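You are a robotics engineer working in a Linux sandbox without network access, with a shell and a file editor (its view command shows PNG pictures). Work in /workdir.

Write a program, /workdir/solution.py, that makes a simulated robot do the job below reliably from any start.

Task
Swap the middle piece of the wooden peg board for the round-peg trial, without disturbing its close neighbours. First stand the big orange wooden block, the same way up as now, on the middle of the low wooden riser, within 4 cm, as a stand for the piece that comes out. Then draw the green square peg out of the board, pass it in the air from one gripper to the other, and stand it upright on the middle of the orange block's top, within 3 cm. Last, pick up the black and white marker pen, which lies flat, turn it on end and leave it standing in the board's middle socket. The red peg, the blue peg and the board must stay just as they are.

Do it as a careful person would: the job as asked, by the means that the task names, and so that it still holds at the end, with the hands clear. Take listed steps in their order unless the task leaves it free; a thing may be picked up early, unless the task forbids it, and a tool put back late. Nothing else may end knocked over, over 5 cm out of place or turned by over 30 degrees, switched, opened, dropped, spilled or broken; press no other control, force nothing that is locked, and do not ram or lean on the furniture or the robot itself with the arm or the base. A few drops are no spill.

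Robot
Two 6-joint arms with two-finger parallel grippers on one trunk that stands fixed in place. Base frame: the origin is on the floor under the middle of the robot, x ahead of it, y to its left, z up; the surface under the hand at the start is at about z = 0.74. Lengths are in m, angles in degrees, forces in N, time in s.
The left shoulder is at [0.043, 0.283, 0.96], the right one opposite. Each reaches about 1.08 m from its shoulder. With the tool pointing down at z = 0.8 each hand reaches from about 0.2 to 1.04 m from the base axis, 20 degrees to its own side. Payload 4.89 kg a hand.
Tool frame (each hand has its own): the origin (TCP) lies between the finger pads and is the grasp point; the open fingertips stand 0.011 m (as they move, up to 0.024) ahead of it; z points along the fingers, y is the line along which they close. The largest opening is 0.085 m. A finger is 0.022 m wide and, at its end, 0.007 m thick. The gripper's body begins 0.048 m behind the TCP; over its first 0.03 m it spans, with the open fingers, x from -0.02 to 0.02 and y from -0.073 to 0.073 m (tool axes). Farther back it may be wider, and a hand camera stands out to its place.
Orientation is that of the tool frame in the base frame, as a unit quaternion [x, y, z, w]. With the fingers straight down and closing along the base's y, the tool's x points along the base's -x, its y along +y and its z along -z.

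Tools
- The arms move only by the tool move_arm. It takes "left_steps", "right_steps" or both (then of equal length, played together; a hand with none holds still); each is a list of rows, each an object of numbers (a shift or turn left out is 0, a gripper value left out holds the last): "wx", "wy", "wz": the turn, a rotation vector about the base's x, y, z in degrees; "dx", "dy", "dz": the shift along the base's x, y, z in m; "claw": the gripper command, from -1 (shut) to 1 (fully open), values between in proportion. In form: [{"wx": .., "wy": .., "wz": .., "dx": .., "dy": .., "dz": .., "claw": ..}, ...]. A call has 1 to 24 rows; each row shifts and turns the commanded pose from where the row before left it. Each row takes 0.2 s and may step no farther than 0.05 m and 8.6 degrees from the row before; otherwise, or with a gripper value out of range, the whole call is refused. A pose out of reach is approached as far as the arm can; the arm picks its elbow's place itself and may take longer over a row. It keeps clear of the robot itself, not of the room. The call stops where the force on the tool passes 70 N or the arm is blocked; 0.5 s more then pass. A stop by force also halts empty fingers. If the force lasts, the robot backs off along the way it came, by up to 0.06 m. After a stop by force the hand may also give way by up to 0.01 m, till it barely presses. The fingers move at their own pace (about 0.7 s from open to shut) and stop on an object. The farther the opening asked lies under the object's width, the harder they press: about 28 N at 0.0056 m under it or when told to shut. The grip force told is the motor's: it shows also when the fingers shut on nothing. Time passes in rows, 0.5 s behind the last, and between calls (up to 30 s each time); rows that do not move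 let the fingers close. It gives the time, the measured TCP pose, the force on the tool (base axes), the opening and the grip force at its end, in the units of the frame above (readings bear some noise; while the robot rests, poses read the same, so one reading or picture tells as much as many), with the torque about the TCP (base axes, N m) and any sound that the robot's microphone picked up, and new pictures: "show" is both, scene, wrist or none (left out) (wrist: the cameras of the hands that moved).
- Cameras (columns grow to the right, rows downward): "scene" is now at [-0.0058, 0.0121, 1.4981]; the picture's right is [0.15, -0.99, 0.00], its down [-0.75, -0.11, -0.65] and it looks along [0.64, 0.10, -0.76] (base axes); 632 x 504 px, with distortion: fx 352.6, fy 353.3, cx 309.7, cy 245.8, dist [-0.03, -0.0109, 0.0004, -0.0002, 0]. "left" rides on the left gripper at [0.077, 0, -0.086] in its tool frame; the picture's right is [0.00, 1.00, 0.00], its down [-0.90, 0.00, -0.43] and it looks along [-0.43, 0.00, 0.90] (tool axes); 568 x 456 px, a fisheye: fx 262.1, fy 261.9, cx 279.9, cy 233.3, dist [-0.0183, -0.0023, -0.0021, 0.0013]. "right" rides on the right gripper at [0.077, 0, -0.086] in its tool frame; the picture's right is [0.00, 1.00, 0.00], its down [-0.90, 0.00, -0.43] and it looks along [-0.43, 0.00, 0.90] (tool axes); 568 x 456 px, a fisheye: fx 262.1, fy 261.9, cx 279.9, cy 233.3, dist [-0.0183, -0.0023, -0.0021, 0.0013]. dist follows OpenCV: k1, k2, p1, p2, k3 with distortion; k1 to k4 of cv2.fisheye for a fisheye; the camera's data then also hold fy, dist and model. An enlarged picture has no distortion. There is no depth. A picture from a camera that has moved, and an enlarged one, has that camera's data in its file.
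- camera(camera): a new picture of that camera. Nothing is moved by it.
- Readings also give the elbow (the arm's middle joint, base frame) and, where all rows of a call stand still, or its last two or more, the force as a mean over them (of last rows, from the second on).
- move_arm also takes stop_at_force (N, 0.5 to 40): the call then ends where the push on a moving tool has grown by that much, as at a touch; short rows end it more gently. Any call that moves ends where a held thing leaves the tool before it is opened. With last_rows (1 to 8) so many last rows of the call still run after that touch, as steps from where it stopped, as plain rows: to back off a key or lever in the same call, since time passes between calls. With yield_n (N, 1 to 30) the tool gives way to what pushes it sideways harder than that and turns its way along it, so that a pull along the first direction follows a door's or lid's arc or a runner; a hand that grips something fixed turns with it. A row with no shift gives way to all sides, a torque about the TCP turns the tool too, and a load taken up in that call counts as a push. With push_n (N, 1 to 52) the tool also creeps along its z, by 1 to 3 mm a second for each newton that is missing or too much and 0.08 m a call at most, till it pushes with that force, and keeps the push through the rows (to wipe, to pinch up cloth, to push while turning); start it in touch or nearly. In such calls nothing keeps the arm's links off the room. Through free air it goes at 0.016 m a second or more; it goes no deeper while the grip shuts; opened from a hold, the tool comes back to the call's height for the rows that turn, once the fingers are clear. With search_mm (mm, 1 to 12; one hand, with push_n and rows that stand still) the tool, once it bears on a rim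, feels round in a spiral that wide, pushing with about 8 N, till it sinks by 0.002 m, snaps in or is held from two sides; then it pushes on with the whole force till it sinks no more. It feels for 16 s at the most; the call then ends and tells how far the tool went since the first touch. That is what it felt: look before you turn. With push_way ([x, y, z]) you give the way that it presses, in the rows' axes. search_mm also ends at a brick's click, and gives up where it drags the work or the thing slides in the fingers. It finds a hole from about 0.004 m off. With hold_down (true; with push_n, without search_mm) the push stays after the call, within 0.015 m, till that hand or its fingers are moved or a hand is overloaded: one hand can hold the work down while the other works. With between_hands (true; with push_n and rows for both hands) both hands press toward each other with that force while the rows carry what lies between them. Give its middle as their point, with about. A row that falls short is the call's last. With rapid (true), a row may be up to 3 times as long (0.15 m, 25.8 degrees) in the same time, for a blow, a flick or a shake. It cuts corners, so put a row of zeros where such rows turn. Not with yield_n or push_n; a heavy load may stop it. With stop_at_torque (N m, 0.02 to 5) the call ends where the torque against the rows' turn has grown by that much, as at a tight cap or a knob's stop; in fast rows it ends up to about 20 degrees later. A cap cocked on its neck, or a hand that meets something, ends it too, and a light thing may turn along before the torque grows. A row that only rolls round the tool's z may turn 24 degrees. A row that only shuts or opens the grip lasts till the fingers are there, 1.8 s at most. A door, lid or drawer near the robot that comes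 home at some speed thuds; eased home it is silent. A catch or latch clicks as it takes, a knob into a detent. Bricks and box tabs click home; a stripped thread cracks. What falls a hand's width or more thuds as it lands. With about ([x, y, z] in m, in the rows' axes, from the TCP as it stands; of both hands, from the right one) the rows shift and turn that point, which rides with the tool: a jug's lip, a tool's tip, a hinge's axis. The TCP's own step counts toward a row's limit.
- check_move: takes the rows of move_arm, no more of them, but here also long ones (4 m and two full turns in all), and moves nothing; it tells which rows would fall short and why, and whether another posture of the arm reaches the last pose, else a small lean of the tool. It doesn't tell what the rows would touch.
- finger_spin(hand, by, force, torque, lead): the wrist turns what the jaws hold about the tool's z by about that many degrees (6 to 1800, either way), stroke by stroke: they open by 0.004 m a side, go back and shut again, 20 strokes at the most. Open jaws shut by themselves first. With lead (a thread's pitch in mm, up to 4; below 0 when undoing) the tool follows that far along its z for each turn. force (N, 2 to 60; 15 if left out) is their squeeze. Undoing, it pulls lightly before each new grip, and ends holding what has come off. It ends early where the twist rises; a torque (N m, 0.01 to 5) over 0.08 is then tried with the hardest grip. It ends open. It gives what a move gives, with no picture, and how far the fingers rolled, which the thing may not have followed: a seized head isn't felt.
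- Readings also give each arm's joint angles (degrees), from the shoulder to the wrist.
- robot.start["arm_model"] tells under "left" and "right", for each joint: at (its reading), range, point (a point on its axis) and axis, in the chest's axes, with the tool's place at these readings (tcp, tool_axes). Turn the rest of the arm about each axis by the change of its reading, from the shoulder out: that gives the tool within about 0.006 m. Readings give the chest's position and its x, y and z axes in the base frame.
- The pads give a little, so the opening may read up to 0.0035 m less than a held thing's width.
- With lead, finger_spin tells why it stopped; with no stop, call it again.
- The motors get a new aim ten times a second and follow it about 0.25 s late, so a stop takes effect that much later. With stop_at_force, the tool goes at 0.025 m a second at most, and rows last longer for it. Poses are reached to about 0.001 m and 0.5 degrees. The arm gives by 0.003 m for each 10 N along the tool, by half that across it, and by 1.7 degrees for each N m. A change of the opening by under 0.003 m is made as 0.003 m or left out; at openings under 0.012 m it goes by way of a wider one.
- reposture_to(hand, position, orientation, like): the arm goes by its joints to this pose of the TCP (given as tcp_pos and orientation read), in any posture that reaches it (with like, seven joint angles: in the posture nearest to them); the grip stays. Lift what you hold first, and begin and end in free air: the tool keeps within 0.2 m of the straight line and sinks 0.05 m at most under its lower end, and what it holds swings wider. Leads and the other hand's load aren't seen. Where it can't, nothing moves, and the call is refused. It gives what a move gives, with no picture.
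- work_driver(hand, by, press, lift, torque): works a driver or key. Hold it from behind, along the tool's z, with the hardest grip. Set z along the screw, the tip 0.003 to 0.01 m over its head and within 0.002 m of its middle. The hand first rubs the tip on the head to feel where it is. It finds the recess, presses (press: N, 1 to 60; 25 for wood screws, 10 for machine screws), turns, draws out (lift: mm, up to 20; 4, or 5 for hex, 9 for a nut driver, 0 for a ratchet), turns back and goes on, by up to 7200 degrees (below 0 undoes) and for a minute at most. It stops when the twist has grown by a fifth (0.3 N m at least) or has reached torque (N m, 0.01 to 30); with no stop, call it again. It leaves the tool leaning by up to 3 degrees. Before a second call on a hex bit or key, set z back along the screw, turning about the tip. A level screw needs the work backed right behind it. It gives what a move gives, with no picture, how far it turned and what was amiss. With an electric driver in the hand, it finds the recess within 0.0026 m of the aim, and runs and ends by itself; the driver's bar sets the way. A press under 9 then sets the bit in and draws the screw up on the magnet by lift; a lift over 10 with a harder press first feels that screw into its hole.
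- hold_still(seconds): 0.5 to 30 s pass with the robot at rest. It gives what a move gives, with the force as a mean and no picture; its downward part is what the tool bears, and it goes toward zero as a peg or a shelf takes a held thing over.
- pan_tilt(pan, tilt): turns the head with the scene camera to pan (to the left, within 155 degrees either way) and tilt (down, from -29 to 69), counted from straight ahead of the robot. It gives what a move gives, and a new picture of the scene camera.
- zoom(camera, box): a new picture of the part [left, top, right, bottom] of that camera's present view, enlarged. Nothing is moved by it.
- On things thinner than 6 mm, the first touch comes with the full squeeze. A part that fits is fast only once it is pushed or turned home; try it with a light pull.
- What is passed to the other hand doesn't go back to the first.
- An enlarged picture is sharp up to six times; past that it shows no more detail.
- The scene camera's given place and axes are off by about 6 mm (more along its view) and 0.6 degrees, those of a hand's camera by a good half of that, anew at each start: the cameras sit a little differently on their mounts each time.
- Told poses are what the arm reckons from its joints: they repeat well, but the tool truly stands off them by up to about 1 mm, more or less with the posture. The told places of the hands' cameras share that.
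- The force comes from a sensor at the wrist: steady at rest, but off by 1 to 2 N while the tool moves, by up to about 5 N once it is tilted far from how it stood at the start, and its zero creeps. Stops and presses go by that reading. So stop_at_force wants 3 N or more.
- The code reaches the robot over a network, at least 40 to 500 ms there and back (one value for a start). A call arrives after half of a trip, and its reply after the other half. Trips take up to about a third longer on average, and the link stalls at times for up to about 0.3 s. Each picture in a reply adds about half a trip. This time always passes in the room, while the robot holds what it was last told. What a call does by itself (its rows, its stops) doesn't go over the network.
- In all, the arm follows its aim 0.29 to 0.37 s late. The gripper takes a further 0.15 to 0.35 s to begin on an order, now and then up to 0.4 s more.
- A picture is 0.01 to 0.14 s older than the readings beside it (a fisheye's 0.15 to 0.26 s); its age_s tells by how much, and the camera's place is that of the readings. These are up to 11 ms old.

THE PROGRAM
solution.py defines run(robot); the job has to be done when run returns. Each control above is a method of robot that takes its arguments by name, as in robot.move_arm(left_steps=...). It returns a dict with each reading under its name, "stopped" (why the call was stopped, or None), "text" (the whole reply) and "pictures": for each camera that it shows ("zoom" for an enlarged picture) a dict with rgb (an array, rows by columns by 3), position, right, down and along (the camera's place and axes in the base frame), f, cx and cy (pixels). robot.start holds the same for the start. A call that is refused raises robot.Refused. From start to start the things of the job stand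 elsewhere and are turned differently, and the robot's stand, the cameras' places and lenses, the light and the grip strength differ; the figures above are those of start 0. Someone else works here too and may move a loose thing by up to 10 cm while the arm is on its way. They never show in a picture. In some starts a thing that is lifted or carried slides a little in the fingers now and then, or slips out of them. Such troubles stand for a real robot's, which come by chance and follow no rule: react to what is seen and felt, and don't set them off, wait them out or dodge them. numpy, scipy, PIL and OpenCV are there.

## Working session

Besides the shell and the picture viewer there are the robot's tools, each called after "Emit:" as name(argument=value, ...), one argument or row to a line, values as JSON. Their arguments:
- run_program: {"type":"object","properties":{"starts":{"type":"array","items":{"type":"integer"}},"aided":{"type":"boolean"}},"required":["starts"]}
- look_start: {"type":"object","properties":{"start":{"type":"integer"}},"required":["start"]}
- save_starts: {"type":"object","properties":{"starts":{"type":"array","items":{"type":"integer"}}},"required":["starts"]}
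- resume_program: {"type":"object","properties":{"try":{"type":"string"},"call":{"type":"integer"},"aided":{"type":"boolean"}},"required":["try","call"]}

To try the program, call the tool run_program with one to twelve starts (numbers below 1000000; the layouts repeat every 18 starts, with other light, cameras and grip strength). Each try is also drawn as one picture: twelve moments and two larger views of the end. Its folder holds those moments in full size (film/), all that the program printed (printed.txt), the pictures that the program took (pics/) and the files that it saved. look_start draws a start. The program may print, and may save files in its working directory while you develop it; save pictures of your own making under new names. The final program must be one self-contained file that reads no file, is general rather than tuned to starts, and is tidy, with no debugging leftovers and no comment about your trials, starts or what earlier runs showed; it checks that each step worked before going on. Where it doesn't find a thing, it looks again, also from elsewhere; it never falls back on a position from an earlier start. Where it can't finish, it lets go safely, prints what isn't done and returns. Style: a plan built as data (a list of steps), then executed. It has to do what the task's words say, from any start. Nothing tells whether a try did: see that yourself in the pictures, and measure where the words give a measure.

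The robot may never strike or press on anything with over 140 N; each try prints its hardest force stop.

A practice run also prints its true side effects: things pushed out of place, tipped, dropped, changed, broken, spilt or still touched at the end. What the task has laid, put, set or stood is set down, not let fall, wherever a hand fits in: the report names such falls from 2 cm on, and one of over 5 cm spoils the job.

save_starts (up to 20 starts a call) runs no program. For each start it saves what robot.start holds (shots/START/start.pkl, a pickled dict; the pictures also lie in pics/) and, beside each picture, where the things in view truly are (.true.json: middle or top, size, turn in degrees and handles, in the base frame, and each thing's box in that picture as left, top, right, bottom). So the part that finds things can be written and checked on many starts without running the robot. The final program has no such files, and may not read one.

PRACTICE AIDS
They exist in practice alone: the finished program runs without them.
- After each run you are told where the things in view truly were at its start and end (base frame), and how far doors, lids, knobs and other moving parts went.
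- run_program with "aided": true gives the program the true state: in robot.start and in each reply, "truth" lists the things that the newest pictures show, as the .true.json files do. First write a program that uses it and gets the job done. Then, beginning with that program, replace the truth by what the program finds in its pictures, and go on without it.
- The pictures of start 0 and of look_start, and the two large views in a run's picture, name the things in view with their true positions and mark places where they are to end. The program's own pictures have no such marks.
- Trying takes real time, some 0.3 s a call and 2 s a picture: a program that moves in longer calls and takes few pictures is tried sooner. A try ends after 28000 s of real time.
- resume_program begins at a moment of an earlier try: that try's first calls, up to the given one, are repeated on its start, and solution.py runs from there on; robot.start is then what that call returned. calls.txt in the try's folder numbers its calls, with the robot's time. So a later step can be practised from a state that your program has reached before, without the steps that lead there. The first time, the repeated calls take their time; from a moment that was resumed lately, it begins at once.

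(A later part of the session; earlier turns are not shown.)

```bash
cd /workdir && cat parts/35_seeing.py parts/40_grasps.py
```

```text
# ---------------------------------------------------------------- finding the things

TABLE = ((0.2, -0.6), (1.15, 0.85))
HEAD_POSES = ((10, 50), (40, 55), (-25, 50), (10, 68))
LOOKOUTS = (("left", (0.45, 0.35, 1.08)), ("right", (0.45, -0.15, 1.08)),
            ("left", (0.75, 0.3, 1.08)), ("right", (0.75, -0.15, 1.12)))
LYING = turn("y", 90)
POSTURES = {"green": (np.eye(4), LYING), "pen": (LYING,)}
SUPPORTS = {"block": ("riser",), "green": ("riser", "board", "block"), "pen": ("riser", "board")}
GOOD_MATCH = {"block": 0.62, "riser": 0.55, "board": 0.55, "green": 0.55, "pen": 0.55}
CLEAR_MATCH = 0.78


def on_top(support, support_name, name):
    """The pose of a thing that stands on the middle of another's top."""
    return make_pose(position=support[:3, 3] + UP * (size_of(support_name)[2] + size_of(name)[2]) / 2)


def in_socket(board, name, place=0):
    """The pose of a peg or the pen that stands in one of the board's sockets."""
    return board @ shift(place * PEG_PITCH, 0, (SIZE["board"][2] + size_of(name)[2]) / 2 - SOCKET_DEPTH)


def nearest_twin(name, pose, last):
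    """Of the poses in which a thing looks the same, the likeliest after the one it last had."""
    if name == "green" and lean(pose) > 45:     # a peg that topples leaves its foot behind
        behind = last @ [0, 0, -0.25, 1]
        if pose[:2, 2] @ (pose[:2, 3] - behind[:2]) < 0:
            pose = pose @ turn("x", 180)
    twins = [pose @ turn("z", angle) for angle in range(0, 360, LOOKS[name].symmetry)]
    return min(twins, key=lambda twin: gap(twin, last)[1])


class Observer(Body):
    """The robot with its cameras."""

    def __init__(self, robot):
        super().__init__(robot)
        self.cameras = {name: Camera(name) for name in ("scene", *HANDS)}
        self.head, self.overview = None, None
        self.table = None       # a picture of the table with the arms out of the way

    def view(self, hand):
        self.settle()
        return View(self.call("camera", camera=hand)["pictures"][hand], self.cameras[hand])

    def scene(self, head=HEAD_POSES[0]):
        self.settle()
        picture = self.call("pan_tilt", pan=head[0], tilt=head[1])["pictures"]["scene"]
        self.head, self.overview = head, View(picture, self.cameras["scene"])
        return self.overview

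    def close_up(self, pose, half):
        """A list with an enlarged scene picture of what is within half (m) of a pose; empty if out of view."""
        self.settle()
        point = (inverse(self.overview.pose()) @ pose)[:3, 3]
        centre, seen = self.overview.pixels(point)
        if not seen:
            if self.head == HEAD_POSES[0]:
                return []
            self.scene()
            return self.close_up(pose, half)
        reach = half * self.overview.lens["f"] / point[2] * np.array([1.2, 1.0])
        box = np.clip([centre - reach, centre + reach], 0, self.overview.rgb.shape[1::-1]).astype(int)
        picture = self.call("zoom", camera="scene", box=box.ravel().tolist())["pictures"]["zoom"]
        return [View(picture, self.cameras["scene"])]

    def outlooks(self):
        """Pictures of the table, from one place after another."""
        for head in HEAD_POSES:
            yield self.scene(head)
        for hand, position in LOOKOUTS:
            if hand not in self.held:
                self.go(hand, tool_pose(position))
                view = self.view(hand)
                self.rest([hand])
                yield view

    def bareness(self, spots):
        """For each spot, the share of the surroundings that shows as bare table."""
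        patches = (spots * [1, 1, 0] + TABLE_Z * UP)[:, None] + grid(0.01, (-0.08, -0.08), (0.081, 0.081))
        return self.table.colour_at("wood", apply(inverse(self.table.pose()), patches))[0].mean(1)

    def fence_off(self):
        """Keep the arms from reaching out past the table's right edge, where other equipment stands."""
        view, sides = self.scene(HEAD_POSES[2]), np.arange(0, -1, -0.01)
        points = np.array([[(x, y, TABLE_Z) for x in np.arange(0.45, 0.75, 0.02)] for y in sides])
        wood = view.colour_at("wood", apply(inverse(view.pose()), points))[0].mean(1)
        edge = sides[wood > 0.5].min(initial=-0.3)
        self.walls.append((shift(1.02, edge - 0.56, 1.0), np.array([1.0, 1.0, 2.0])))

    def seats(self, name, region, eye):
        """The ways in which a thing may rest in a region, in sight of an eye: (look, posture, places of its middle)."""
        look, size = LOOKS[name], size_of(name)
        places = grid(look.step, *region) + TABLE_Z * UP
        for support in SUPPORTS.get(name, ()):
            if support in self.at:
                pose, outline = self.at[support], size_of(support)
                top = pose[2, 3] + outline[2] / 2
                away = beside(places, pose, outline)
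                sighted = places + (eye - places) * (top - places[:, 2:]) / (eye[2] - places[:, 2:])
                hidden = (beside(sighted, pose, outline) < 1e-3) & (support == "riser")
                places[away < 1e-3, 2] = top
                places = places[(away < 1e-3) | ((away > size.min() / 2 - look.step) & ~hidden)]
        for posture, level in product(POSTURES.get(name, (np.eye(4),)), np.unique(places[:, 2])):
            yield look, posture, places[places[:, 2] == level] + UP * half_height(posture, size)
        if name == "green":
            socket = in_socket(self.at["board"], name)[:3, 3]
            yield LOOKS["seated green"], np.eye(4), socket + grid(0.005, (-0.01, -0.01), (0.011, 0.011))

    def note(self, name, pose):
        self.at[name] = nearest_twin(name, pose, self.at.get(name, self.lost.get(name, pose)))
        if name == "board":
            self.at.update(red=in_socket(pose, "red", -1), blue=in_socket(pose, "blue", 1))

    def in_board(self, name):
        """Whether a thing has one end in the middle socket."""
        ends = apply(self.at[name], np.outer((-0.5, 0.5), UP) * size_of(name))
        return np.linalg.norm(ends - self.at["board"][:3, 3] + 0.009 * UP, axis=1).min() < 0.025

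    def socket_free(self):
        return "green" not in self.at or not self.in_board("green")

    def sighting(self, name, view, region, freedom):
        """The best fit of a resting thing in one picture, or None if there is no good one."""
        seats = self.seats(name, region, view.pose()[:3, 3])
        fits = [search(look, view, posture, places, freedom) for look, posture, places in seats]
        if name == "pen" and self.socket_free():
            fits.append(fit_in_socket(in_socket(self.at["board"], name), [view]))
        fits = [fit for fit in fits if fit and fit.merit > fit.match >= GOOD_MATCH[name]]
        return max(fits, key=lambda fit: fit.merit, default=None)

    def spot(self, name, views, region, freedom=RESTING):
        """Search pictures for a resting thing in a region until one shows it clearly; True if it is there."""
        fits = []
        for view in views:
            fit = self.sighting(name, view, region, freedom)
            if fit and view is self.overview:
                for closer in self.close_up(fit.pose, 0.07 + 0.7 * size_of(name).max()):
                    fit = self.sighting(name, closer, region, freedom)
            if fit:
                fits.append(fit)
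                if fit.match >= CLEAR_MATCH:
                    break
        if fits:
            self.note(name, max(fits, key=lambda fit: fit.merit).pose)
        return bool(fits)

    def spot_again(self, name, views, reach=0.14):
        middle = self.at[name][:2, 3]
        return self.spot(name, views, (middle - reach, middle + reach))

    def find(self, name, freedom=RESTING):
        """Search the whole table for a thing."""
        if not self.spot(name, self.outlooks(), TABLE, freedom):
            raise Trouble(f"the {name} is nowhere to be seen")

    def shows(self, name, views):
        """Whether a thing shows where it was set down; its pose is refined if so."""
        if not views:
            return False
        fit = (fit_in_socket(in_socket(self.at["board"], name), views) if name == "pen"
               else track(LOOKS[name], self.at[name], views, 0.003))
        if fit.match > 0.45:
            self.note(name, fit.pose)
        return fit.match > 0.45

    def still_there(self, name, hand):
        """Whether a thing is where the open fingers of a hand are about to come down on it."""
        pose = self.at[name]
        look = LOOKS["seated green" if name == "green" and self.in_board(name) else name]
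        fit = track(look, pose, [self.view(hand)], 0.002)
        across = (fit.pose - pose)[:3, 3] @ self.tcp(hand)[:3, 1]
        return fit.match > 0.4 and abs(across) < 0.004 and gap(pose, fit.pose)[1] < 8

    def check_grip(self, hand, witnesses=()):
        """See how a held thing lies in the fingers; returns how far (m) it has slid."""
        name, inside = self.held[hand]
        views = [self.view(camera) for camera in (hand, *witnesses)] + self.close_up(self.where(name), 0.12)
        tool = self.tcp(hand)
        fit = fit_in_fingers(LOOKS[name], tool, inside, views)
        if fit.match < 0.25:
            return 0.0
        now = inverse(tool) @ fit.pose
        self.held[hand] = (name, now)
        return np.linalg.norm(inverse(now)[:3, 3] - inverse(inside)[:3, 3])


# ---------------------------------------------------------------- choosing grips and places

HOVER = 0.09            # height over a thing from which the hand looks at it
OPENING = {"block": WIDE, "green": 0.062, "pen": 0.056}
SUPPORT = {"block": "riser", "green": "block", "pen": "board"}
PAUSE_HEIGHT = {"block": 0.03, "green": 0.035, "pen": SOCKET_DEPTH + 0.025}     # over its place
APPROACH = shift(z=-0.08)


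def raised(pose, height):
    return shift(z=height) @ pose


def withdrawn(name, pose):
    """Where the open hand goes to leave a thing that it has let go."""
    return raised(pose, 0.08) if name == "block" else pose @ APPROACH


def ease(space, poses, margin=0.006):
    """A score for the joint slack and clearance at some tool poses; None if one of them is not free."""
    poses = np.array(poses)
    slack = space.arm.slack(poses).min()
    clear = space.clearance(poses).min() if slack >= 0 else 0.0
    return min(slack, 25) + 0.02 * slack + 500 * min(clear, 0.02) if clear >= margin else None


def descent(pose, height):
    return [raised(pose, h) for h in np.linspace(0, height, 4)]


def block_grips(block):
    """(penalty, tool pose): across the block's width, as deep as the fingers' links allow."""
    for back, tilt in product((0, 180), (0, 18, 28, 36, 44, -18, -28, -36, -44)):
        depth = 0.03 * np.cos(np.radians(tilt)) - 0.0195 * abs(np.sin(np.radians(tilt))) - 0.004
        yield 0.3 * abs(tilt) + 8 * (tilt > 0), block @ tool_pose((0, 0, SIZE["block"][2] / 2 - depth), back, tilt)


def standing_grips(peg, row):
    """(penalty, tool pose): the peg's top, best with the fingers shutting across the row of pegs."""
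    for toward, tilt in product(range(0, 360, 90), (-12, -22, -32, -48, 48)):
        steep = abs(tilt) < 40
        pose = peg @ tool_pose((0, 0, SIZE["peg"][2] / 2 - (0.004 if steep else 0.014)), toward, tilt)
        yield (0.1 if steep else 0.4) * abs(tilt) + 30 * abs(pose[:3, 1] @ row), pose


def slanted_grips(rod, width, offset, tilts):
    """(tilt, tool pose) for a rod that lies or leans. The fingers touch it at the offset from its middle,
    and are tilted toward the end that will be down once it is turned on end."""
    along = shift(*rod[:3, 3]) @ turn("z", heading(rod[:3, 2])) @ turn("y", lean(rod) - 90)
    for roll, tilt in product(range(0, 360, 15), tilts):
        sin, cos = np.sin(np.radians(tilt)), np.cos(np.radians(tilt))
        ahead = offset + fingertip(width) * sin - 0.011 * cos
        above = 0.002 - width / 2 + fingertip(width) * cos + 0.011 * abs(sin)
        pose = along @ turn("x", roll) @ tool_pose((ahead, 0, above), 0, -tilt)
        if lean(rod) < 110 and abs(pose[2, 1]) < 0.15 and pose[2, 2] < -0.4:
            yield tilt, pose


def grips_of(name, pose, board):
    """The ways to take a thing. The pen may be turned either end down, but stands best on its butt."""
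    if name == "block":
        return list(block_grips(pose))
    if name == "green" and lean(pose) < 20:
        near_board = gap(pose, board)[0] < 0.08
        return list(standing_grips(pose, board[:3, 0] * near_board))
    ways = [(0, 0, 0.018)] if name == "green" else [(0, 0, 0.003), (9, 0, 0.018), (8, 180, 0.003), (17, 180, 0.018)]
    return [(penalty + 0.6 * (45 - tilt) + 30 * abs(grip[2, 1]), grip) for penalty, flip, offset in ways
            for tilt, grip in slanted_grips(pose @ turn("x", flip), size_of(name)[0], offset, (45, 35, 25))]


def makeshift_grips(name, pose):
    """The ways to take a lying thing that do only to shift it."""
    width, _, length = size_of(name)
    return [(40 * abs(share) + 0.1 * abs(tilt), grip)
            for flip, share in product((0, 180), (0.1, 0.25, 0.4, -0.1, -0.25) if name != "block" else ())
            for tilt, grip in slanted_grips(pose @ turn("x", flip), width, share * length, range(-30, 51, 10))]


def end_down(thing, tool):
    """The pose of a rod, turned if need be so that the end which the fingers point to is its lower one."""
    return thing @ turn("x", 180) if thing[:3, 2] @ tool[:3, 2] > 0 else thing


def taking_grip(peg, giver):
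    """The second hand's pose on the peg's lower half, from the side away from the first hand."""
    peg = end_down(peg, giver)
    toward = heading(-(inverse(peg) @ giver)[:3, 2])
    aim = tool_pose((0, 0, -0.017), 90 * np.round(toward / 90), 65)
    return peg @ aim @ shift(z=0.012 - fingertip(SIZE["peg"][0]))


@dataclass
class Grip:
    hand: str
    pose: np.ndarray
    opening: float
    makeshift: bool = False


class Job(Observer):
    """The robot with its choices, and how far the job has come."""

    def __init__(self, robot):
        super().__init__(robot)
        self.placed = set()
        self.taker = None       # the hand that the peg has been passed to
        self.setbacks = 0       # with each one, the choices stray further from the usual ones
        self.random = np.random.default_rng(0)

    def stray(self, count):
        return self.random.normal(size=count) * min(1.5 * self.setbacks, 6)

    def best(self, options, what):
        """The choice with the highest score from (score, choice) pairs."""
        if not options:
            raise Trouble(f"there is no way to {what}")
        return options[np.argmax(np.array([score for score, _ in options]) + self.stray(len(options)))][1]

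    def place_of(self, name):
        support = self.at[SUPPORT[name]]
        return in_socket(support, name) if name == "pen" else on_top(support, SUPPORT[name], name)

    def places(self, hand, name, inside):
        """(score, tool pose) for the turns about the vertical in which a hand can set a thing down."""
        space = self.space(hand, OPENING[name], (name,), alone=True)
        inside = end_down(inside, np.eye(4))
        for yaw in range(0, 360, 10):
            pose = self.place_of(name) @ turn("z", yaw) @ inverse(inside)
            score = ease(space, [*descent(pose, 0.06), withdrawn(name, pose)])
            if score is None:
                continue
            if name == "pen":
                eye, pen = self.overview.pose()[:3, 3], raised(self.place_of(name), PAUSE_HEIGHT[name])
                hidden = space.hides(raised(pose, PAUSE_HEIGHT[name]), eye, pen[:3, 3] - np.outer((0.02, 0.06), UP))
                score += -15 if hidden else 10 * (abs(pose[:3, 1] @ unit((pen[:3, 3] - eye) * [1, 1, 0])) - 1)
            yield score, pose

    def choose_place(self, name):
        """The tool pose that sets a held thing down at its place, with little rolling of the wrist."""
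        hand = self.holder(name)

        def roll(pose):
            return self.arms[hand].solve(pose[None])[0][0, 5]

        return self.best([(score - 0.01 * abs(roll(pose) - roll(self.tcp(hand))), pose)
                          for score, pose in self.places(hand, name, self.held[hand][1])], f"set the {name} down")

    def free_grips(self, name, hand, grips, opening, margin):
        """(score, penalty, tool pose) for those of the grips that a hand can come down on and shut in."""
        wide, shut = (self.space(hand, width, (name,), alone=True) for width in (opening, size_of(name).min()))
        for penalty, pose in grips:
            score = ease(wide, descent(pose, HOVER), margin)
            if score is not None and shut.clearance(pose[None])[0] > 0.003:
                yield score, penalty, pose

    def good_grips(self, name, thing):
        """(score, grip) for the grips on a thing with which it can be set down at its place later."""
        to_pass, grips = name == "green" and not self.taker, grips_of(name, thing, self.at["board"])
        for hand in (self.taker,) if name == "green" and self.taker else HANDS:
            for take, penalty, pose in self.free_grips(name, hand, grips, OPENING[name], 0.006):
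                last_hand, last_grip = (OTHER[hand], taking_grip(thing, pose)) if to_pass else (hand, pose)
                puts = [score for score, _ in self.places(last_hand, name, inverse(last_grip) @ thing)]
                if puts:
                    reach = thing[:2, 3] - self.arms[hand].base[:2]
                    bonus = 5 * pose[:2, 2] @ unit(reach) if to_pass else -3 * np.linalg.norm(reach)
                    yield min(take, max(puts)) - penalty + bonus, Grip(hand, pose, OPENING[name])

    def poor_grips(self, name):
        """(score, grip) for the grips that only do to shift a thing, with the fingers barely open if need be."""
        grips, least = makeshift_grips(name, self.at[name]), size_of(name).min() + 0.009
        for hand, opening in product(HANDS, np.linspace(least, OPENING[name], 3)):
            bonus = 60 * (name == "green" and hand == self.taker) + 500 * opening
            for score, penalty, pose in self.free_grips(name, hand, grips, opening, 0.002):
                yield score - penalty + bonus, Grip(hand, pose, opening, makeshift=True)

    def choose_grip(self, name):
        return self.best(list(self.good_grips(name, self.at[name])) or list(self.poor_grips(name)), f"take the {name}")

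    def choose_spot(self, hand):
        """The tool pose that sets a held thing on a near, bare part of the table where it can be taken again."""
        name, inside = self.held[hand]
        thing, size = levelled(self.where(name)), size_of(name)
        spots = grid(0.05, (0.35, -0.4), (0.8, 0.6)) + UP * (TABLE_Z + half_height(thing, size))
        spots = spots[(self.room_around(spots) > size.max() / 2 + 0.05) & (self.bareness(spots) > 0.8)]
        spots = spots[np.argsort(np.linalg.norm(spots - thing[:3, 3], axis=1) - self.bareness(spots))]
        space = self.space(hand, OPENING[name], (name,), alone=True)
        for least, spot, yaw in product((30, 12), spots, (0, 45, -45, 90, -90, 135, -135, 180)):
            aside = shift(*spot) @ turn("z", yaw) @ make_pose(thing[:3, :3])
            pose = aside @ inverse(inside)
            if ((ease(space, [*descent(pose, HOVER), withdrawn(name, pose)]) or 0) > least
                    and any(score > least - 25 for score, _ in self.good_grips(name, aside))):
                return pose
        raise Trouble(f"there is no room to put the {name} aside")

    def choose_meeting(self, giver):
        """The giving hand's pose for the hand-over: over a free part of the table, easy for both arms."""
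        taker, giving = OTHER[giver], inverse(end_down(self.held[giver][1], np.eye(4)))
        taking = taking_grip(np.eye(4), giving)
        pegs = np.array([shift(*spot) @ shift(z=TABLE_Z + 0.115) @ turn("z", yaw)
                         for spot, yaw in product(grid(0.04, (0.36, -0.2), (0.66, 0.3)), range(0, 360, 10))])
        plans = ((giver, giving), (taker, taking), (taker, taking @ APPROACH))
        slack = np.min([self.arms[hand].slack(pegs @ pose) for hand, pose in plans], 0)
        score = np.minimum(slack, 30) + 0.1 * slack + self.stray(len(pegs))
        score += 200 * np.minimum(self.room_around(pegs[:, :3, 3]), 0.13) - 20 * np.abs(pegs[:, 1, 3])
        score += 10 * self.bareness(pegs[:, :3, 3])
        giver_space, taker_space = self.space(giver, alone=True), self.space(taker, OPENING["green"], alone=True)
        for index in np.argsort(-np.where(slack > 0, score, -np.inf))[:600]:
            give, take = pegs[index] @ giving, pegs[index] @ taking
            giving_arm = self.arm_balls(giver, give)
            taker_space.other_arm = giving_arm[:, np.linalg.norm(giving_arm[0, :, :3] - give[:3, 3], axis=1) > 0.06]
            if (taker_space.free(straight(take @ APPROACH, take), 0.015)
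                    and giver_space.free(straight(give, give @ APPROACH), 0.02)):
                return give
        raise Trouble("there is no place for the hands to meet")

    def viewpoints(self, hand, target, count):
        """Free tool poses from which a hand's camera sees a point, turned as far apart as may be."""
        space = self.space(hand, alone=True)
        poses = [tool_pose(target, toward, tilt) @ shift(-0.02, 0, -0.13)
                 for tilt, toward in product((0, 20, -25, 40), range(0, 360, 30))]
        poses = [pose for pose in poses if space.free(pose[None], 0.035) and space.arm.slack(pose[None])[0] > 8]
        chosen = sorted(poses, key=lambda pose: gap(pose, self.tcp(hand))[1])[:1]
        while 0 < len(chosen) < count:
            chosen.append(max(poses, key=lambda pose: min(min(gap(pose, other)[1], 90) for other in chosen)))
        return chosen
```

```bash
cd /workdir && cat parts/20_vision.py; cat dev/hooks.py; cat dev/ev.sh
```

```text
# ---------------------------------------------------------------- pictures

# How much a pixel looks like a colour, from log(red / green), log(green / blue) and log brightness,
# each taken relative to the wood of the table.
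COLOURS = {
    "red": lambda a, b, v: ramp(a - b, 0.45, 0.8) * ramp(a, 0.1, 0.35),
    "green": lambda a, b, v: ramp(-a, 0.32, 0.55) * ramp(b - a, 0.0, 0.3),
    "blue": lambda a, b, v: ramp(-b, 0.58, 0.8) * ramp(-a, 0.2, 0.35),
    "orange": lambda a, b, v: ramp(a, -0.01, 0.12) * ramp(b - a, -0.45, -0.2),
    "pale": lambda a, b, v: ramp(-a - b, 0.15, 0.35) * ramp(a + b, -0.68, -0.55) * ramp(v, -0.3, 0.0),
    "white": lambda a, b, v: ramp(-a - b, 0.1, 0.5) * ramp(v, -0.55, -0.1) * ramp(-np.abs(a + 0.2), -0.35, -0.2),
    "wood": lambda a, b, v: ramp(-np.abs(a), -0.2, -0.12) * ramp(-np.abs(b), -0.25, -0.15) * ramp(v, -0.9, -0.6),
    "black": lambda a, b, v: ramp(-v, 0.25, 0.7) * ramp(-a - b, -0.1, 0.25) * ramp(-np.abs(a + 0.15), -0.45, -0.3),
}


@dataclass
class Camera:
    """What has been learnt about one camera: how it sits on its mount, and the table's tone in it."""
    name: str
    mount: np.ndarray = field(default_factory=lambda: np.eye(4))
    wood: np.ndarray = None

    def doubt(self):
        """The likely error of the told place (m) and axes (rad)."""
        return np.repeat([0.006, 0.011] if self.name == "scene" else [0.0035, 0.006], 3)


class View:
    """One picture, with the geometry of its camera."""

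    def __init__(self, picture, camera):
        self.camera, self.lens = camera, picture
        self.told = make_pose(np.c_[picture["right"], picture["down"], picture["along"]], picture["position"])
        self.rgb = cv2.GaussianBlur(picture["rgb"].astype(np.float32), (0, 0), 0.7)
        logs = np.log(self.rgb + 8)
        tones = np.dstack([logs[..., 0] - logs[..., 1], logs[..., 1] - logs[..., 2], logs.mean(2)])
        woody = (np.abs(tones[..., 0] - 0.3) < 0.2) & (np.abs(tones[..., 1] - 0.55) < 0.25) & (tones[..., 2] > 3.8)
        wood = np.median(tones[woody], 0) if woody.any() else np.array([0.27, 0.5, 4.8])
        if camera.wood is None:
            camera.wood = wood
        self.tones = tones - np.r_[camera.wood[:2], wood[2]].astype(np.float32)
        self.maps = {}

    def pose(self):
        return self.told @ self.camera.mount

    def pixels(self, points):
        """Pixels of points given in the camera's frame, and whether they fall inside the picture."""
        lens = self.lens
        radius = np.maximum(np.hypot(points[..., 0], points[..., 1]), 1e-9)
        if lens.get("model") == "fisheye":
            angle = np.arctan2(radius, points[..., 2])
            spread = angle * np.polyval([*lens["dist"][::-1], 1], angle * angle)
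            seen = (angle < 1.05) & (points[..., 1] < 0.56 * points[..., 2])    # the palm hides the rest
        else:
            slope = radius / np.maximum(points[..., 2], 1e-6)
            seen = slope < 1.4
            slope = np.minimum(slope, 1.4)
            spread = slope * np.polyval([*lens.get("dist", (0, 0))[1::-1], 1], slope * slope)
        pixels = points[..., :2] * (spread / radius)[..., None] * [lens["f"], lens.get("fy", lens["f"])]
        pixels += [lens["cx"], lens["cy"]]
        height, width = self.rgb.shape[:2]
        return pixels, seen & (pixels > 1).all(-1) & (pixels < [width - 2, height - 2]).all(-1)

    def likeness(self, colour):
        if colour not in self.maps:
            self.maps[colour] = COLOURS[colour](*np.moveaxis(self.tones, 2, 0)).astype(np.float32)
        return self.maps[colour]

    def colour_at(self, colour, points):
        """Likeness to a colour at points of the camera's frame, and whether they are in the picture."""
        pixels, seen = self.pixels(points)
        index = np.where(seen[..., None], np.rint(pixels), 0).astype(int)
        return self.likeness(colour)[index[..., 1], index[..., 0]] * seen, seen


def sample(image, pixels):
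    """Interpolated image values at an array of pixels."""
    flat = pixels.reshape(len(pixels), -1, 2).astype(np.float32)
    values = cv2.remap(image, flat, None, cv2.INTER_LINEAR, borderMode=cv2.BORDER_REPLICATE)
    return values.reshape(*pixels.shape[:-1], *image.shape[2:])


# ---------------------------------------------------------------- how the things look

class BoxShape:
    """A box with rounded edges; the faces named by their normals have its colour.

    A face that is seen flatter than the gloss mirrors its surroundings instead."""

    def __init__(self, colour, size, centre=(0, 0, 0), rounding=0.0, faces="x+ x- y+ y- z+ z-", footless=False,
                 gloss=0.25):
        self.colour, self.rounding, self.gloss = colour, rounding, gloss
        half, rows = np.asarray(size) / 2 - rounding, []
        for (first, second, along), one, two in product(((0, 1, 2), (0, 2, 1), (1, 2, 0)), (-1, 1), (-1, 1)):
            painted = ["xyz"[axis] + "-+"[sign > 0] in faces for axis, sign in ((first, one), (second, two))]
            if not any(painted) or (footless and second == 2 and two < 0):
                continue
            count = int(np.clip(half[along] / half.max() * 12, 4, 12))
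            for share in np.linspace(-1, 1, 2 * count + 1)[1::2] * 0.92:
                tangent, normal1, normal2 = np.eye(3)[[along, first, second]] * [[1], [one], [two]]
                rows.append((centre + half * (normal1 + normal2 + share * tangent), tangent, normal1, normal2, painted))
        self.points, self.tangents, self.normals1, self.normals2, self.painted = map(np.array, zip(*rows))

    def outline(self, eyes):
        """Points on the edges, their outward directions, and which of them bound the colour, for each eye."""
        rays = unit(self.points - eyes[:, None])
        facing = -np.stack([(rays * self.normals1).sum(2), (rays * self.normals2).sum(2)], 2)
        shows = (facing > 0) & self.painted
        mirrors = (shows & (facing < self.gloss)).any(2)
        outward = unit(np.cross(self.tangents, rays))
        outward *= np.sign((outward * np.where(shows[..., :1], self.normals2, self.normals1)).sum(2))[..., None]
        return self.points + self.rounding * outward, outward, (shows[..., 0] ^ shows[..., 1]) & ~mirrors


class RodShape:
    """A stretch of a round rod along z; an end is 'free', a 'ring' where the colour changes, or None if hidden."""

    def __init__(self, colour, radius, low, high, ends):
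        self.colour, self.radius = colour, radius
        self.ends = [end for end in zip((low, high), (-1, 1), ends) if end[2]]
        count = max(2, round((high - low) / 0.007))
        self.heights = np.linspace(low, high, 2 * count + 1)[1::2]

    def outline(self, eyes):
        near = unit(eyes * [1, 1, 0])[:, None]
        side = np.cross(UP, near)
        bulge = np.minimum(self.radius / np.linalg.norm(eyes[:, :2], axis=1), 0.9)[:, None, None]
        points, outward, bounds = [], [], [np.ones((len(eyes), 2 * len(self.heights)), bool)]
        for sign in (-1, 1):
            radial = sign * np.sqrt(1 - bulge ** 2) * side + bulge * near
            points.append(self.radius * radial + self.heights[:, None] * UP)
            outward.append(np.broadcast_to(radial, points[-1].shape))
        angles = np.radians([-40, -14, 14, 40])[:, None]
        radial = np.cos(angles) * near + np.sin(angles) * side
        for height, sign, kind in self.ends:
            points.append((self.radius - 0.001 * (kind == "free")) * radial + height * UP)
            rays = unit(points[-1] - eyes[:, None])
            across = unit(np.cross(np.cross(UP, radial), rays))
            outward.append(across * np.sign(sign * across[..., 2:]))
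            bounds.append((kind == "ring") | (sign * rays[..., 2] > -0.1))
        return np.concatenate(points, 1), np.concatenate(outward, 1), np.concatenate(bounds, 1)


def seated_peg(colour, x, top):
    """The part of a peg that shows above the board."""
    height = SIZE["peg"][2] - SOCKET_DEPTH
    return BoxShape(colour, (*SIZE["peg"][:2], height), (x, 0, top - height / 2), 0.0015, footless=True)


@dataclass
class Look:
    """The coloured shapes of a thing, points in and beside it with their colours, and how to search for it."""
    shapes: list
    probes: list
    step: float
    length: float
    symmetry: int       # degrees of turn about z after which it looks the same


PEG_TOP = SIZE["board"][2] / 2 + SIZE["peg"][2] - SOCKET_DEPTH
BUTT = RodShape("black", 0.0085, -0.0675, -0.059, ("free", "ring"))
BARREL = RodShape("white", 0.0085, -0.059, 0.0185, ("ring", "ring"))
CAP = RodShape("black", 0.009, 0.0185, 0.0675, ("ring", "free"))
LOOKS = {
    "block": Look([BoxShape("orange", SIZE["block"], rounding=0.001, faces="y+ y- z+ z-", gloss=0)],
                  [("orange", (0, 0, 0.03))]
                  + [("orange", (x, y, 0.04)) for x, y in product((-0.045, 0.045), (-0.018, 0.018))],
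                  0.007, 0.135, 180),
    "riser": Look([BoxShape("pale", SIZE["riser"], faces="z+")],
                  [("pale", (x, y, SIZE["riser"][2] / 2)) for x, y in product((0, -0.22, 0.22), (0, -0.1, 0.1))],
                  0.014, 0.487, 180),
    "board": Look([seated_peg("red", -PEG_PITCH, PEG_TOP), seated_peg("blue", PEG_PITCH, PEG_TOP)],
                  [("red", (-PEG_PITCH, 0, PEG_TOP - 0.015)), ("blue", (PEG_PITCH, 0, PEG_TOP - 0.015))],
                  0.006, 0.17, 360),
    "green": Look([BoxShape("green", SIZE["peg"], rounding=0.0015)],
                  [("green", (0, 0, z)) for z in (0.0, 0.03, -0.03)], 0.005, 0.085, 90),
    "seated green": Look([seated_peg("green", 0, SIZE["peg"][2] / 2)],
                         [("green", (0, 0, z)) for z in (0.02, 0.038, 0.0)], 0.005, 0.085, 90),
    "pen": Look([BUTT, BARREL, CAP],
                [("white", (0, 0, 0)), ("white", (0, 0, -0.045)), ("black", (0, 0, 0.032)), ("black", (0, 0, 0.056))]
                + [("wood", (0, y, z)) for y, z in product((-0.02, 0.02), (-0.03, 0.04))],
                0.004, 0.135, 360),
    "pen on its butt": Look([RodShape("white", 0.0085, -0.04, 0.0185, (None, "ring")), CAP], [], 0.004, 0.135, 360),
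    "pen on its cap": Look([BUTT, BARREL, RodShape("black", 0.009, 0.0185, 0.04, ("ring", None))], [], 0.004, 0.135, 360),
}


# ---------------------------------------------------------------- fitting a thing to pictures

def outline_score(look, poses, view, reach):
    """For each pose: how well the colours end at the outline, probed this far (m) to both sides of it."""
    to_camera = inverse(view.pose()) @ poses
    eyes = inverse(to_camera)[:, :3, 3]
    reach = np.maximum(reach, 1.3 * np.linalg.norm(eyes, axis=1) / view.lens["f"])[:, None, None]
    total, count = 0, 0
    for shape in look.shapes:
        points, outward, bounds = shape.outline(eyes)
        inside, _ = view.colour_at(shape.colour, apply(to_camera, points - reach * outward))
        outside, seen = view.colour_at(shape.colour, apply(to_camera, points + reach * outward))
        total = total + (inside * (1 - outside) * seen * bounds).sum(1)
        count = count + bounds.sum(1)
    return total / np.maximum(count, 1)


def probe_score(probes, poses, view):
    to_camera = inverse(view.pose()) @ poses
    likeness = [view.colour_at(colour, to_camera[:, :3] @ [*point, 1])[0] for colour, point in probes]
    return np.mean(ramp(np.array(likeness), 0, 0.6), 0)


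def nudged(pose, axes, changes):
    """Poses that differ from one by rows of three shifts and a rotation vector, along the given axes."""
    changes = np.atleast_2d(changes)
    poses = np.tile(pose, (len(changes), 1, 1))
    poses[:, :3, 3] += changes[:, :3] @ axes.T
    poses[:, :3, :3] = Rotation.from_rotvec(changes[:, 3:] @ axes.T).as_matrix() @ pose[:3, :3]
    return poses


def climb(look, pose, views, axes, spread, doubt):
    """Random search round a pose, closing in, for the best outline."""
    random = np.random.default_rng(0)
    for scale in (1.0, 0.6, 0.35, 0.2):
        poses = nudged(pose, axes, np.vstack([np.zeros(6), random.normal(size=(220, 6)) * spread * scale]))
        scores = np.mean([outline_score(look, poses, view, look.step * max(scale, 0.4)) for view in views], 0)
        pose = poses[np.argmax(scores - doubt(poses))]
    return pose


@dataclass
class Edges:
    """Outline points of a thing, and the edges in one picture that they belong to."""
    view: View
    points: np.ndarray
    pixels: np.ndarray
    normals: np.ndarray
    weights: np.ndarray
    whole: int          # how many outline points were looked for, in the picture or out of it

    def misses(self, pose, mount=None):
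        """Signed distances in pixels from the outline at a pose to the edges."""
        camera = self.view.told @ (self.view.camera.mount if mount is None else mount)
        return ((self.view.pixels(apply(inverse(camera) @ pose, self.points))[0] - self.pixels) * self.normals).sum(1)

    def grain(self, pose):
        """How many pixels an outline may miss by and still be right."""
        return max(0.7, 0.0004 * self.view.lens["f"] / np.linalg.norm(self.view.told[:3, 3] - pose[:3, 3]))


def find_edges(look, pose, view, reach):
    """Look across the outline, up to the reach (m), for the sharpest step out of each shape's colour."""
    to_camera = inverse(view.pose()) @ pose
    eye = inverse(to_camera)[None, :3, 3]
    span = max(2.5, reach * view.lens["f"] / np.linalg.norm(eye))
    offsets = np.arange(-np.ceil(span) - 3, np.ceil(span) + 3.5, 0.5)
    found, whole = [(np.zeros((0, 3)), np.zeros((0, 2)), np.zeros((0, 2)), np.zeros(0))], 0
    for shape in look.shapes:
        points, outward, bounds = (part[0] for part in shape.outline(eye))
        whole += bounds.sum()
        pixels, seen = view.pixels(apply(to_camera, points))
        normals = unit(view.pixels(apply(to_camera, points + 1e-4 * outward))[0] - pixels)
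        keep = bounds & seen
        if not keep.any():
            continue
        points, pixels, normals = points[keep], pixels[keep], normals[keep]
        sideways = normals[:, None, None, ::-1] * [1, -1] * np.array([-1.5, 0, 1.5])[:, None]
        comb = pixels[:, None, None] + offsets[:, None, None] * normals[:, None, None] + sideways
        rgb, like = sample(view.rgb, comb).mean(2), sample(view.likeness(shape.colour), comb).mean(2)
        change = rgb[:, 7:-5] - rgb[:, 5:-7]
        grey = change.mean(2)
        step = np.sqrt(grey ** 2 + 9 * ((change - grey[..., None]) ** 2).sum(2))
        leaves = np.clip(like[:, :-12] * (1.15 - like[:, 12:]), 0, 1)
        merit = step * leaves * np.exp(-0.5 * (offsets[6:-6] / span) ** 2)
        rows, peak = np.arange(len(points)), merit.argmax(1)
        for _ in range(3):
            around = np.clip(peak[:, None] + [-1, 0, 1], 0, step.shape[1] - 1)
            peak = around[rows, step[rows[:, None], around].argmax(1)]
        before, at, after = step[rows[:, None], np.clip(peak[:, None] + [-1, 0, 1], 0, step.shape[1] - 1)].T
        fine = np.clip(0.5 * (after - before) / np.maximum(2 * at - before - after, 1e-6), -0.5, 0.5)
        distance = offsets[6:-6][peak] + 0.5 * fine
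        weights = ramp(at, 1.5, 5) * ramp(leaves[rows, peak], 0.1, 0.4)
        found.append((points, pixels + distance[:, None] * normals, normals, weights))
    return Edges(view, *map(np.concatenate, zip(*found)), whole)


def least_misses(misses, size, weights, limits=(6.0, 4.0, 2.5, 1.5, 1.5)):
    """Robust Gauss-Newton over unknowns that are scaled to be of size one beforehand."""
    values = np.zeros(size)
    for limit in limits:
        now = misses(values)
        slopes = np.array([(misses(values + 1e-3 * row) - now) / 1e-3 for row in np.eye(size)])
        trust = weights / (1 + (now / limit) ** 2) ** 2
        values -= np.linalg.solve(slopes * trust @ slopes.T + np.eye(size), slopes @ (trust * now) + values)
    return values


@dataclass
class Fit:
    pose: np.ndarray
    match: float        # the share of the outline that lies on edges
    edges: list
    merit: float = 0.0


def align(look, pose, views, axes, freedom):
    """Pull the outline onto the edges; freedom tells how far the pose may go along and about the axes."""
    start, now = pose, pose
    for reach in (0.6 * look.step, 0.3 * look.step, 0.2 * look.step):
        edges = [find_edges(look, now, view, reach) for view in views]
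        grains = [e.grain(now) for e in edges]

        def misses(values):
            moved = nudged(start, axes, values * freedom)[0]
            return np.concatenate([e.misses(moved) / grain for e, grain in zip(edges, grains)])

        values = least_misses(misses, 6, np.concatenate([e.weights for e in edges]))
        now = nudged(start, axes, values * freedom)[0]
    on_edge = np.concatenate([e.weights for e in edges]) * (np.abs(misses(values)) < 2)
    return Fit(now, on_edge.sum() / max(sum(e.whole for e in edges), 1), edges)


RESTING = np.array([0.02, 0.02, 0.0005, 0.002, 0.002, 0.3])
UNSURE_HEIGHT = np.array([0.02, 0.02, 0.006, 0.01, 0.01, 0.3])
IN_FINGERS = np.array([0.012, 0.001, 0.012, 0.01, 0.2, 0.01])
LEANING = np.array([0.01, 0.01, 0.002, 0.2, 0.2, 0.001])


def best_fit(look, poses, views, axes, spread, freedom, doubt=lambda poses: np.zeros(len(poses))):
    """Refine the most promising of many poses, and keep the best; doubt tells what counts against a pose."""
    scores = np.mean([outline_score(look, poses, view, look.step) for view in views], 0) - doubt(poses)
    chosen = []
    for pose in poses[np.argsort(-scores)[:400]]:
        if len(chosen) < 4 and all(np.abs(pose[:3, 3] - other[:3, 3]).max() > 1.6 * look.step
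                                   or np.abs(pose[:3, :3] - other[:3, :3]).max() > 0.2 for other in chosen):
            chosen.append(pose)
    fits = [align(look, climb(look, pose, views, axes, spread, doubt), views, axes, freedom) for pose in chosen]
    for fit in fits:
        score = np.mean([outline_score(look, fit.pose[None], view, 0.4 * look.step) for view in views])
        fit.merit = fit.match + score - 2 * doubt(fit.pose[None])[0]
    return max(fits, key=lambda fit: fit.merit)


def search(look, view, posture, places, freedom=RESTING):
    """The best fit of a thing in the given posture at any of the places, turned in any way about the vertical."""
    yaw_step = np.degrees(2.4 * look.step / look.length)
    poses = np.tile(posture, (len(places), 1, 1))
    poses[:, :3, 3] = places
    if not any(look.probes[0][1][:2]):
        poses = poses[probe_score(look.probes[:1], poses, view) > 0.4]
    period = look.symmetry if posture[2, 2] > 0.5 else 360
    hopeful = []
    for rotation in Rotation.from_euler("z", np.arange(0, period, yaw_step), degrees=True).as_matrix():
        poses[:, :3, :3] = rotation @ posture[:3, :3]
        scores = probe_score(look.probes, poses, view)
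        order = np.argsort(-scores)[:400]
        hopeful.append((scores[order], poses[order]))
    scores, poses = map(np.concatenate, zip(*hopeful))
    poses = poses[np.argsort(-scores)[:min(5000, (scores > 0.6).sum())]]
    spread = np.r_[look.step, look.step, 0, 0, 0, np.radians(yaw_step)] * 0.8
    return best_fit(look, poses, [view], np.eye(3), spread, freedom) if len(poses) else None


def track(look, pose, views, spread, freedom=RESTING):
    """The best fit of a resting thing within about the spread (m) of where it is thought to be."""
    steps = np.r_[spread, spread, min(spread, freedom[2]), 0, 0, 5 * spread]
    return best_fit(look, pose[None], views, np.eye(3), steps, freedom)


def fit_in_fingers(look, tool, inside, views):
    """The best fit of a held thing, which may have slid along the pads or turned between them."""
    def doubt(poses):
        change = inverse(tool) @ poses @ inverse(inside)
        return 0.05 * np.hypot(np.linalg.norm(change[:, :3, 3], axis=1) / 0.012, change[:, 0, 2] / 0.12)

    slides, turns = np.arange(-0.036, 0.037, 0.004), np.radians(np.arange(-36, 37, 4))
    changes = np.array([(x, 0, z, 0, angle, 0) for x, z, angle in product(slides, slides, turns)])
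    poses = nudged(tool, tool[:3, :3], changes) @ inside
    return best_fit(look, poses, views, tool[:3, :3], np.array([0.003, 0, 0.003, 0, 0.04, 0]), IN_FINGERS, doubt)


def fit_in_socket(standing, views):
    """The best fit of the pen in its socket, either end down; it may lean, and its foot has some play."""
    def doubt(poses):
        return 1.0 * (np.abs(poses[:, 2, 2]) < np.cos(np.radians(42)))

    foot = shift(*standing[:3, 3]) @ shift(z=-SIZE["pen"][2] / 2)
    play, leans = np.arange(-0.009, 0.01, 0.0045), np.radians(np.arange(-40, 41, 4))
    changes = np.array([(x, y, 0.009 * np.sin(np.hypot(a, b)), a, b, 0)
                        for x, y, a, b in product(play, play, leans, leans)
                        if np.hypot(a, b) < 0.72 and max(abs(x + 0.03 * b), abs(y - 0.03 * a)) < 0.012])
    poses = nudged(foot, np.eye(3), changes) @ inverse(foot) @ standing
    spread = np.array([0.002, 0.002, 0.001, 0.03, 0.03, 0])
    fits = [best_fit(LOOKS[look], poses @ turn("x", flip), views, np.eye(3), spread, LEANING, doubt)
            for look, flip in (("pen on its butt", 0), ("pen on its cap", 180))]
    return max(fits, key=lambda fit: fit.merit)


def calibrate(board, fits):
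    """Adjust the board's pose and the mounts of all cameras that saw it, together; returns the pose.

    Each arm stands a little off its told pose, so each camera may see the board a little shifted."""
    board = upright(board, TABLE_Z + SIZE["board"][2] / 2)
    edges = [e for fit in fits for e in fit.edges]
    cameras = {e.view.camera.name: e.view.camera for e in edges}

    def unpack(values):
        pose = nudged(board, np.eye(3), values[:6] * RESTING)[0]
        return pose, {name: (shift(*nine[6:] * 0.001) @ pose, twist(nine[:6] * camera.doubt()))
                      for (name, camera), nine in zip(cameras.items(), values[6:].reshape(-1, 9))}

    def misses(values):
        seen = unpack(values)[1]
        return np.concatenate([e.misses(*seen[e.view.camera.name]) / e.grain(board) for e in edges])

    weights = 0.25 * np.concatenate([e.weights for e in edges])
    pose, seen = unpack(least_misses(misses, 6 + 9 * len(cameras), weights, (30, 12, 6, 3, 2, 1.5)))
    for name, camera in cameras.items():
        camera.mount = seen[name][1]
    return pose


# ======== development hooks (not part of the final program)
import pickle, sys, traceback
np.set_printoptions(suppress=True,linewidth=200)
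NAMES={"wooden block":"block","wooden riser":"riser","peg board":"board","red square peg":"red","green square peg":"green","blue square peg":"blue","marker pen":"pen"}
LOG=[]; _call=Body.call; LAST={}
def _tag():
    names=[f.name for f in traceback.extract_stack() if f.name in ("survey","aim","pick","hand_over","put","carry","confirm","finish","check_grip","find","put_aside","set_down","back_off","still_there")]
    return "/".join(names)
def call(self,control,**a):
    r=_call(self,control,**a); tag=_tag()
    if r.get("pictures"):
        LOG.append(dict(tag=tag,pictures={k:dict(p,rgb=cv2.imencode(".png",p["rgb"])[1]) for k,p in r["pictures"].items()},truth=r.get("truth"),reading={k:v for k,v in self.reading.items() if k.startswith(("left_","right_","clock"))},held=dict(self.held),at=dict(self.at),cams={n:(c.mount,c.wood) for n,c in self.cameras.items()}))
    if r.get("stopped"): print(f"{self.reading['clock']:6.1f}   stopped:",tag,r["stopped"][:90])
    if control=="check_move" and "fall short" in r["text"]: print("   CHECK",tag,r["text"][-200:])
    for t in r.get("truth") or []:
        n=NAMES.get(t["name"])
        if n and "centre" in t:
            h=self.holder(n); c=np.array(t["centre"]); self.__dict__.setdefault("true",{})[n]=t
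            if h:
                i=apply(inverse(self.tcp(h)),c[None])[0]
                if (n,h) in LAST and np.linalg.norm(i-LAST[n,h])>0.0035: print(f"{self.reading['clock']:6.1f}   TRUE SLIDE {n} in {h} {(LAST[n,h]*1000).round()} -> {(i*1000).round()} tilt {t['tilt']} z {c[2]} {tag}")
                if (n,h) not in LAST or np.linalg.norm(i-LAST[n,h])>0.0035: LAST[n,h]=i
                LAST.pop(n,None)
            else:
                for h in HANDS: LAST.pop((n,h),None)
                if n in LAST and np.linalg.norm(c-LAST[n])>0.003: print(f"{self.reading['clock']:6.1f}   TRUE MOVE {n} {LAST[n]} -> {c} tilt {t['tilt']} {tag}")
                if n not in LAST or np.linalg.norm(c-LAST[n])>0.003: LAST[n]=c
    return r
Body.call=call
def _err(self,n):
    t=getattr(self,"true",{}).get(n)
    return "" if t is None or (n not in self.at and not self.holder(n)) else f"err {((self.where(n)[:3,3]-t['centre'])*1000).round(1)} true tilt {t['tilt']}"
def _wrap(cls,name,show):
    f=getattr(cls,name)
    def g(self,*a,**k):
        r=f(self,*a,**k); print(f"{self.reading['clock']:6.1f} {name}",show(self,r,*a)); return r
    setattr(cls,name,g)
FITS=[]; _best=best_fit
def best_fit(*a,**k):
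    f=_best(*a,**k); FITS.append(f); return f
def _m():
    s=" m "+"/".join(f"{f.match:.2f}" for f in FITS[-3:]); FITS.clear(); return s
_wrap(Observer,"spot",lambda s,r,n,*a:f"{n} {r} {_err(s,n)}"+_m())
_wrap(Observer,"still_there",lambda s,r,n,*a:f"{n} {r}"+_m())
_wrap(Observer,"check_grip",lambda s,r,h,*a:f"{h} {s.held[h][0]} slid {r*1000:.1f} lean {lean(s.where(s.held[h][0])):.1f} {_err(s,s.held[h][0])}"+_m())
_wrap(Body,"grasp",lambda s,r,h,n:f"{h} {n} {r} {s.opening(h)}")
_wrap(Job,"choose_grip",lambda s,r,n:f"{n} {r.hand} {tool_coords(r.pose).round(3)} {r.makeshift}")
_wrap(Job,"choose_place",lambda s,r,n:f"{n} {tool_coords(r).round(3)}")
_wrap(Job,"choose_meeting",lambda s,r,n:f"{n} {tool_coords(r).round(3)}")
_wrap(Observer,"fence_off",lambda s,r:f"edge {s.walls[-1][0][1,3]+.56:.2f}")
_wrap(Job,"choose_spot",lambda s,r,n:f"{n} {tool_coords(r).round(3)}")
_sock=fit_in_socket
def fit_in_socket(*a):
    f=_sock(*a); (f.match>.4) and print("       in socket",f.pose[:3,3].round(4),f"lean {lean(f.pose):.1f} match {f.match:.2f}"); FITS[-2:]=[f]; return f
_run=run
def run(robot):
    try: _run(robot)
    except Exception: traceback.print_exc(file=sys.stdout)
    pickle.dump(LOG,open("log.pkl","wb"))
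    print("."*10+"\n"*3000)
#!/bin/sh
# events only
for d in "$@"; do echo "=== $d"; grep -v '^\s*$' runs/$d/printed.txt | grep -E 'TRUE|^[a-zA-Z]|False m|left the tool|CHECK|Trace|Error' | grep -v 'left the tool' | cut -c1-150; done
```

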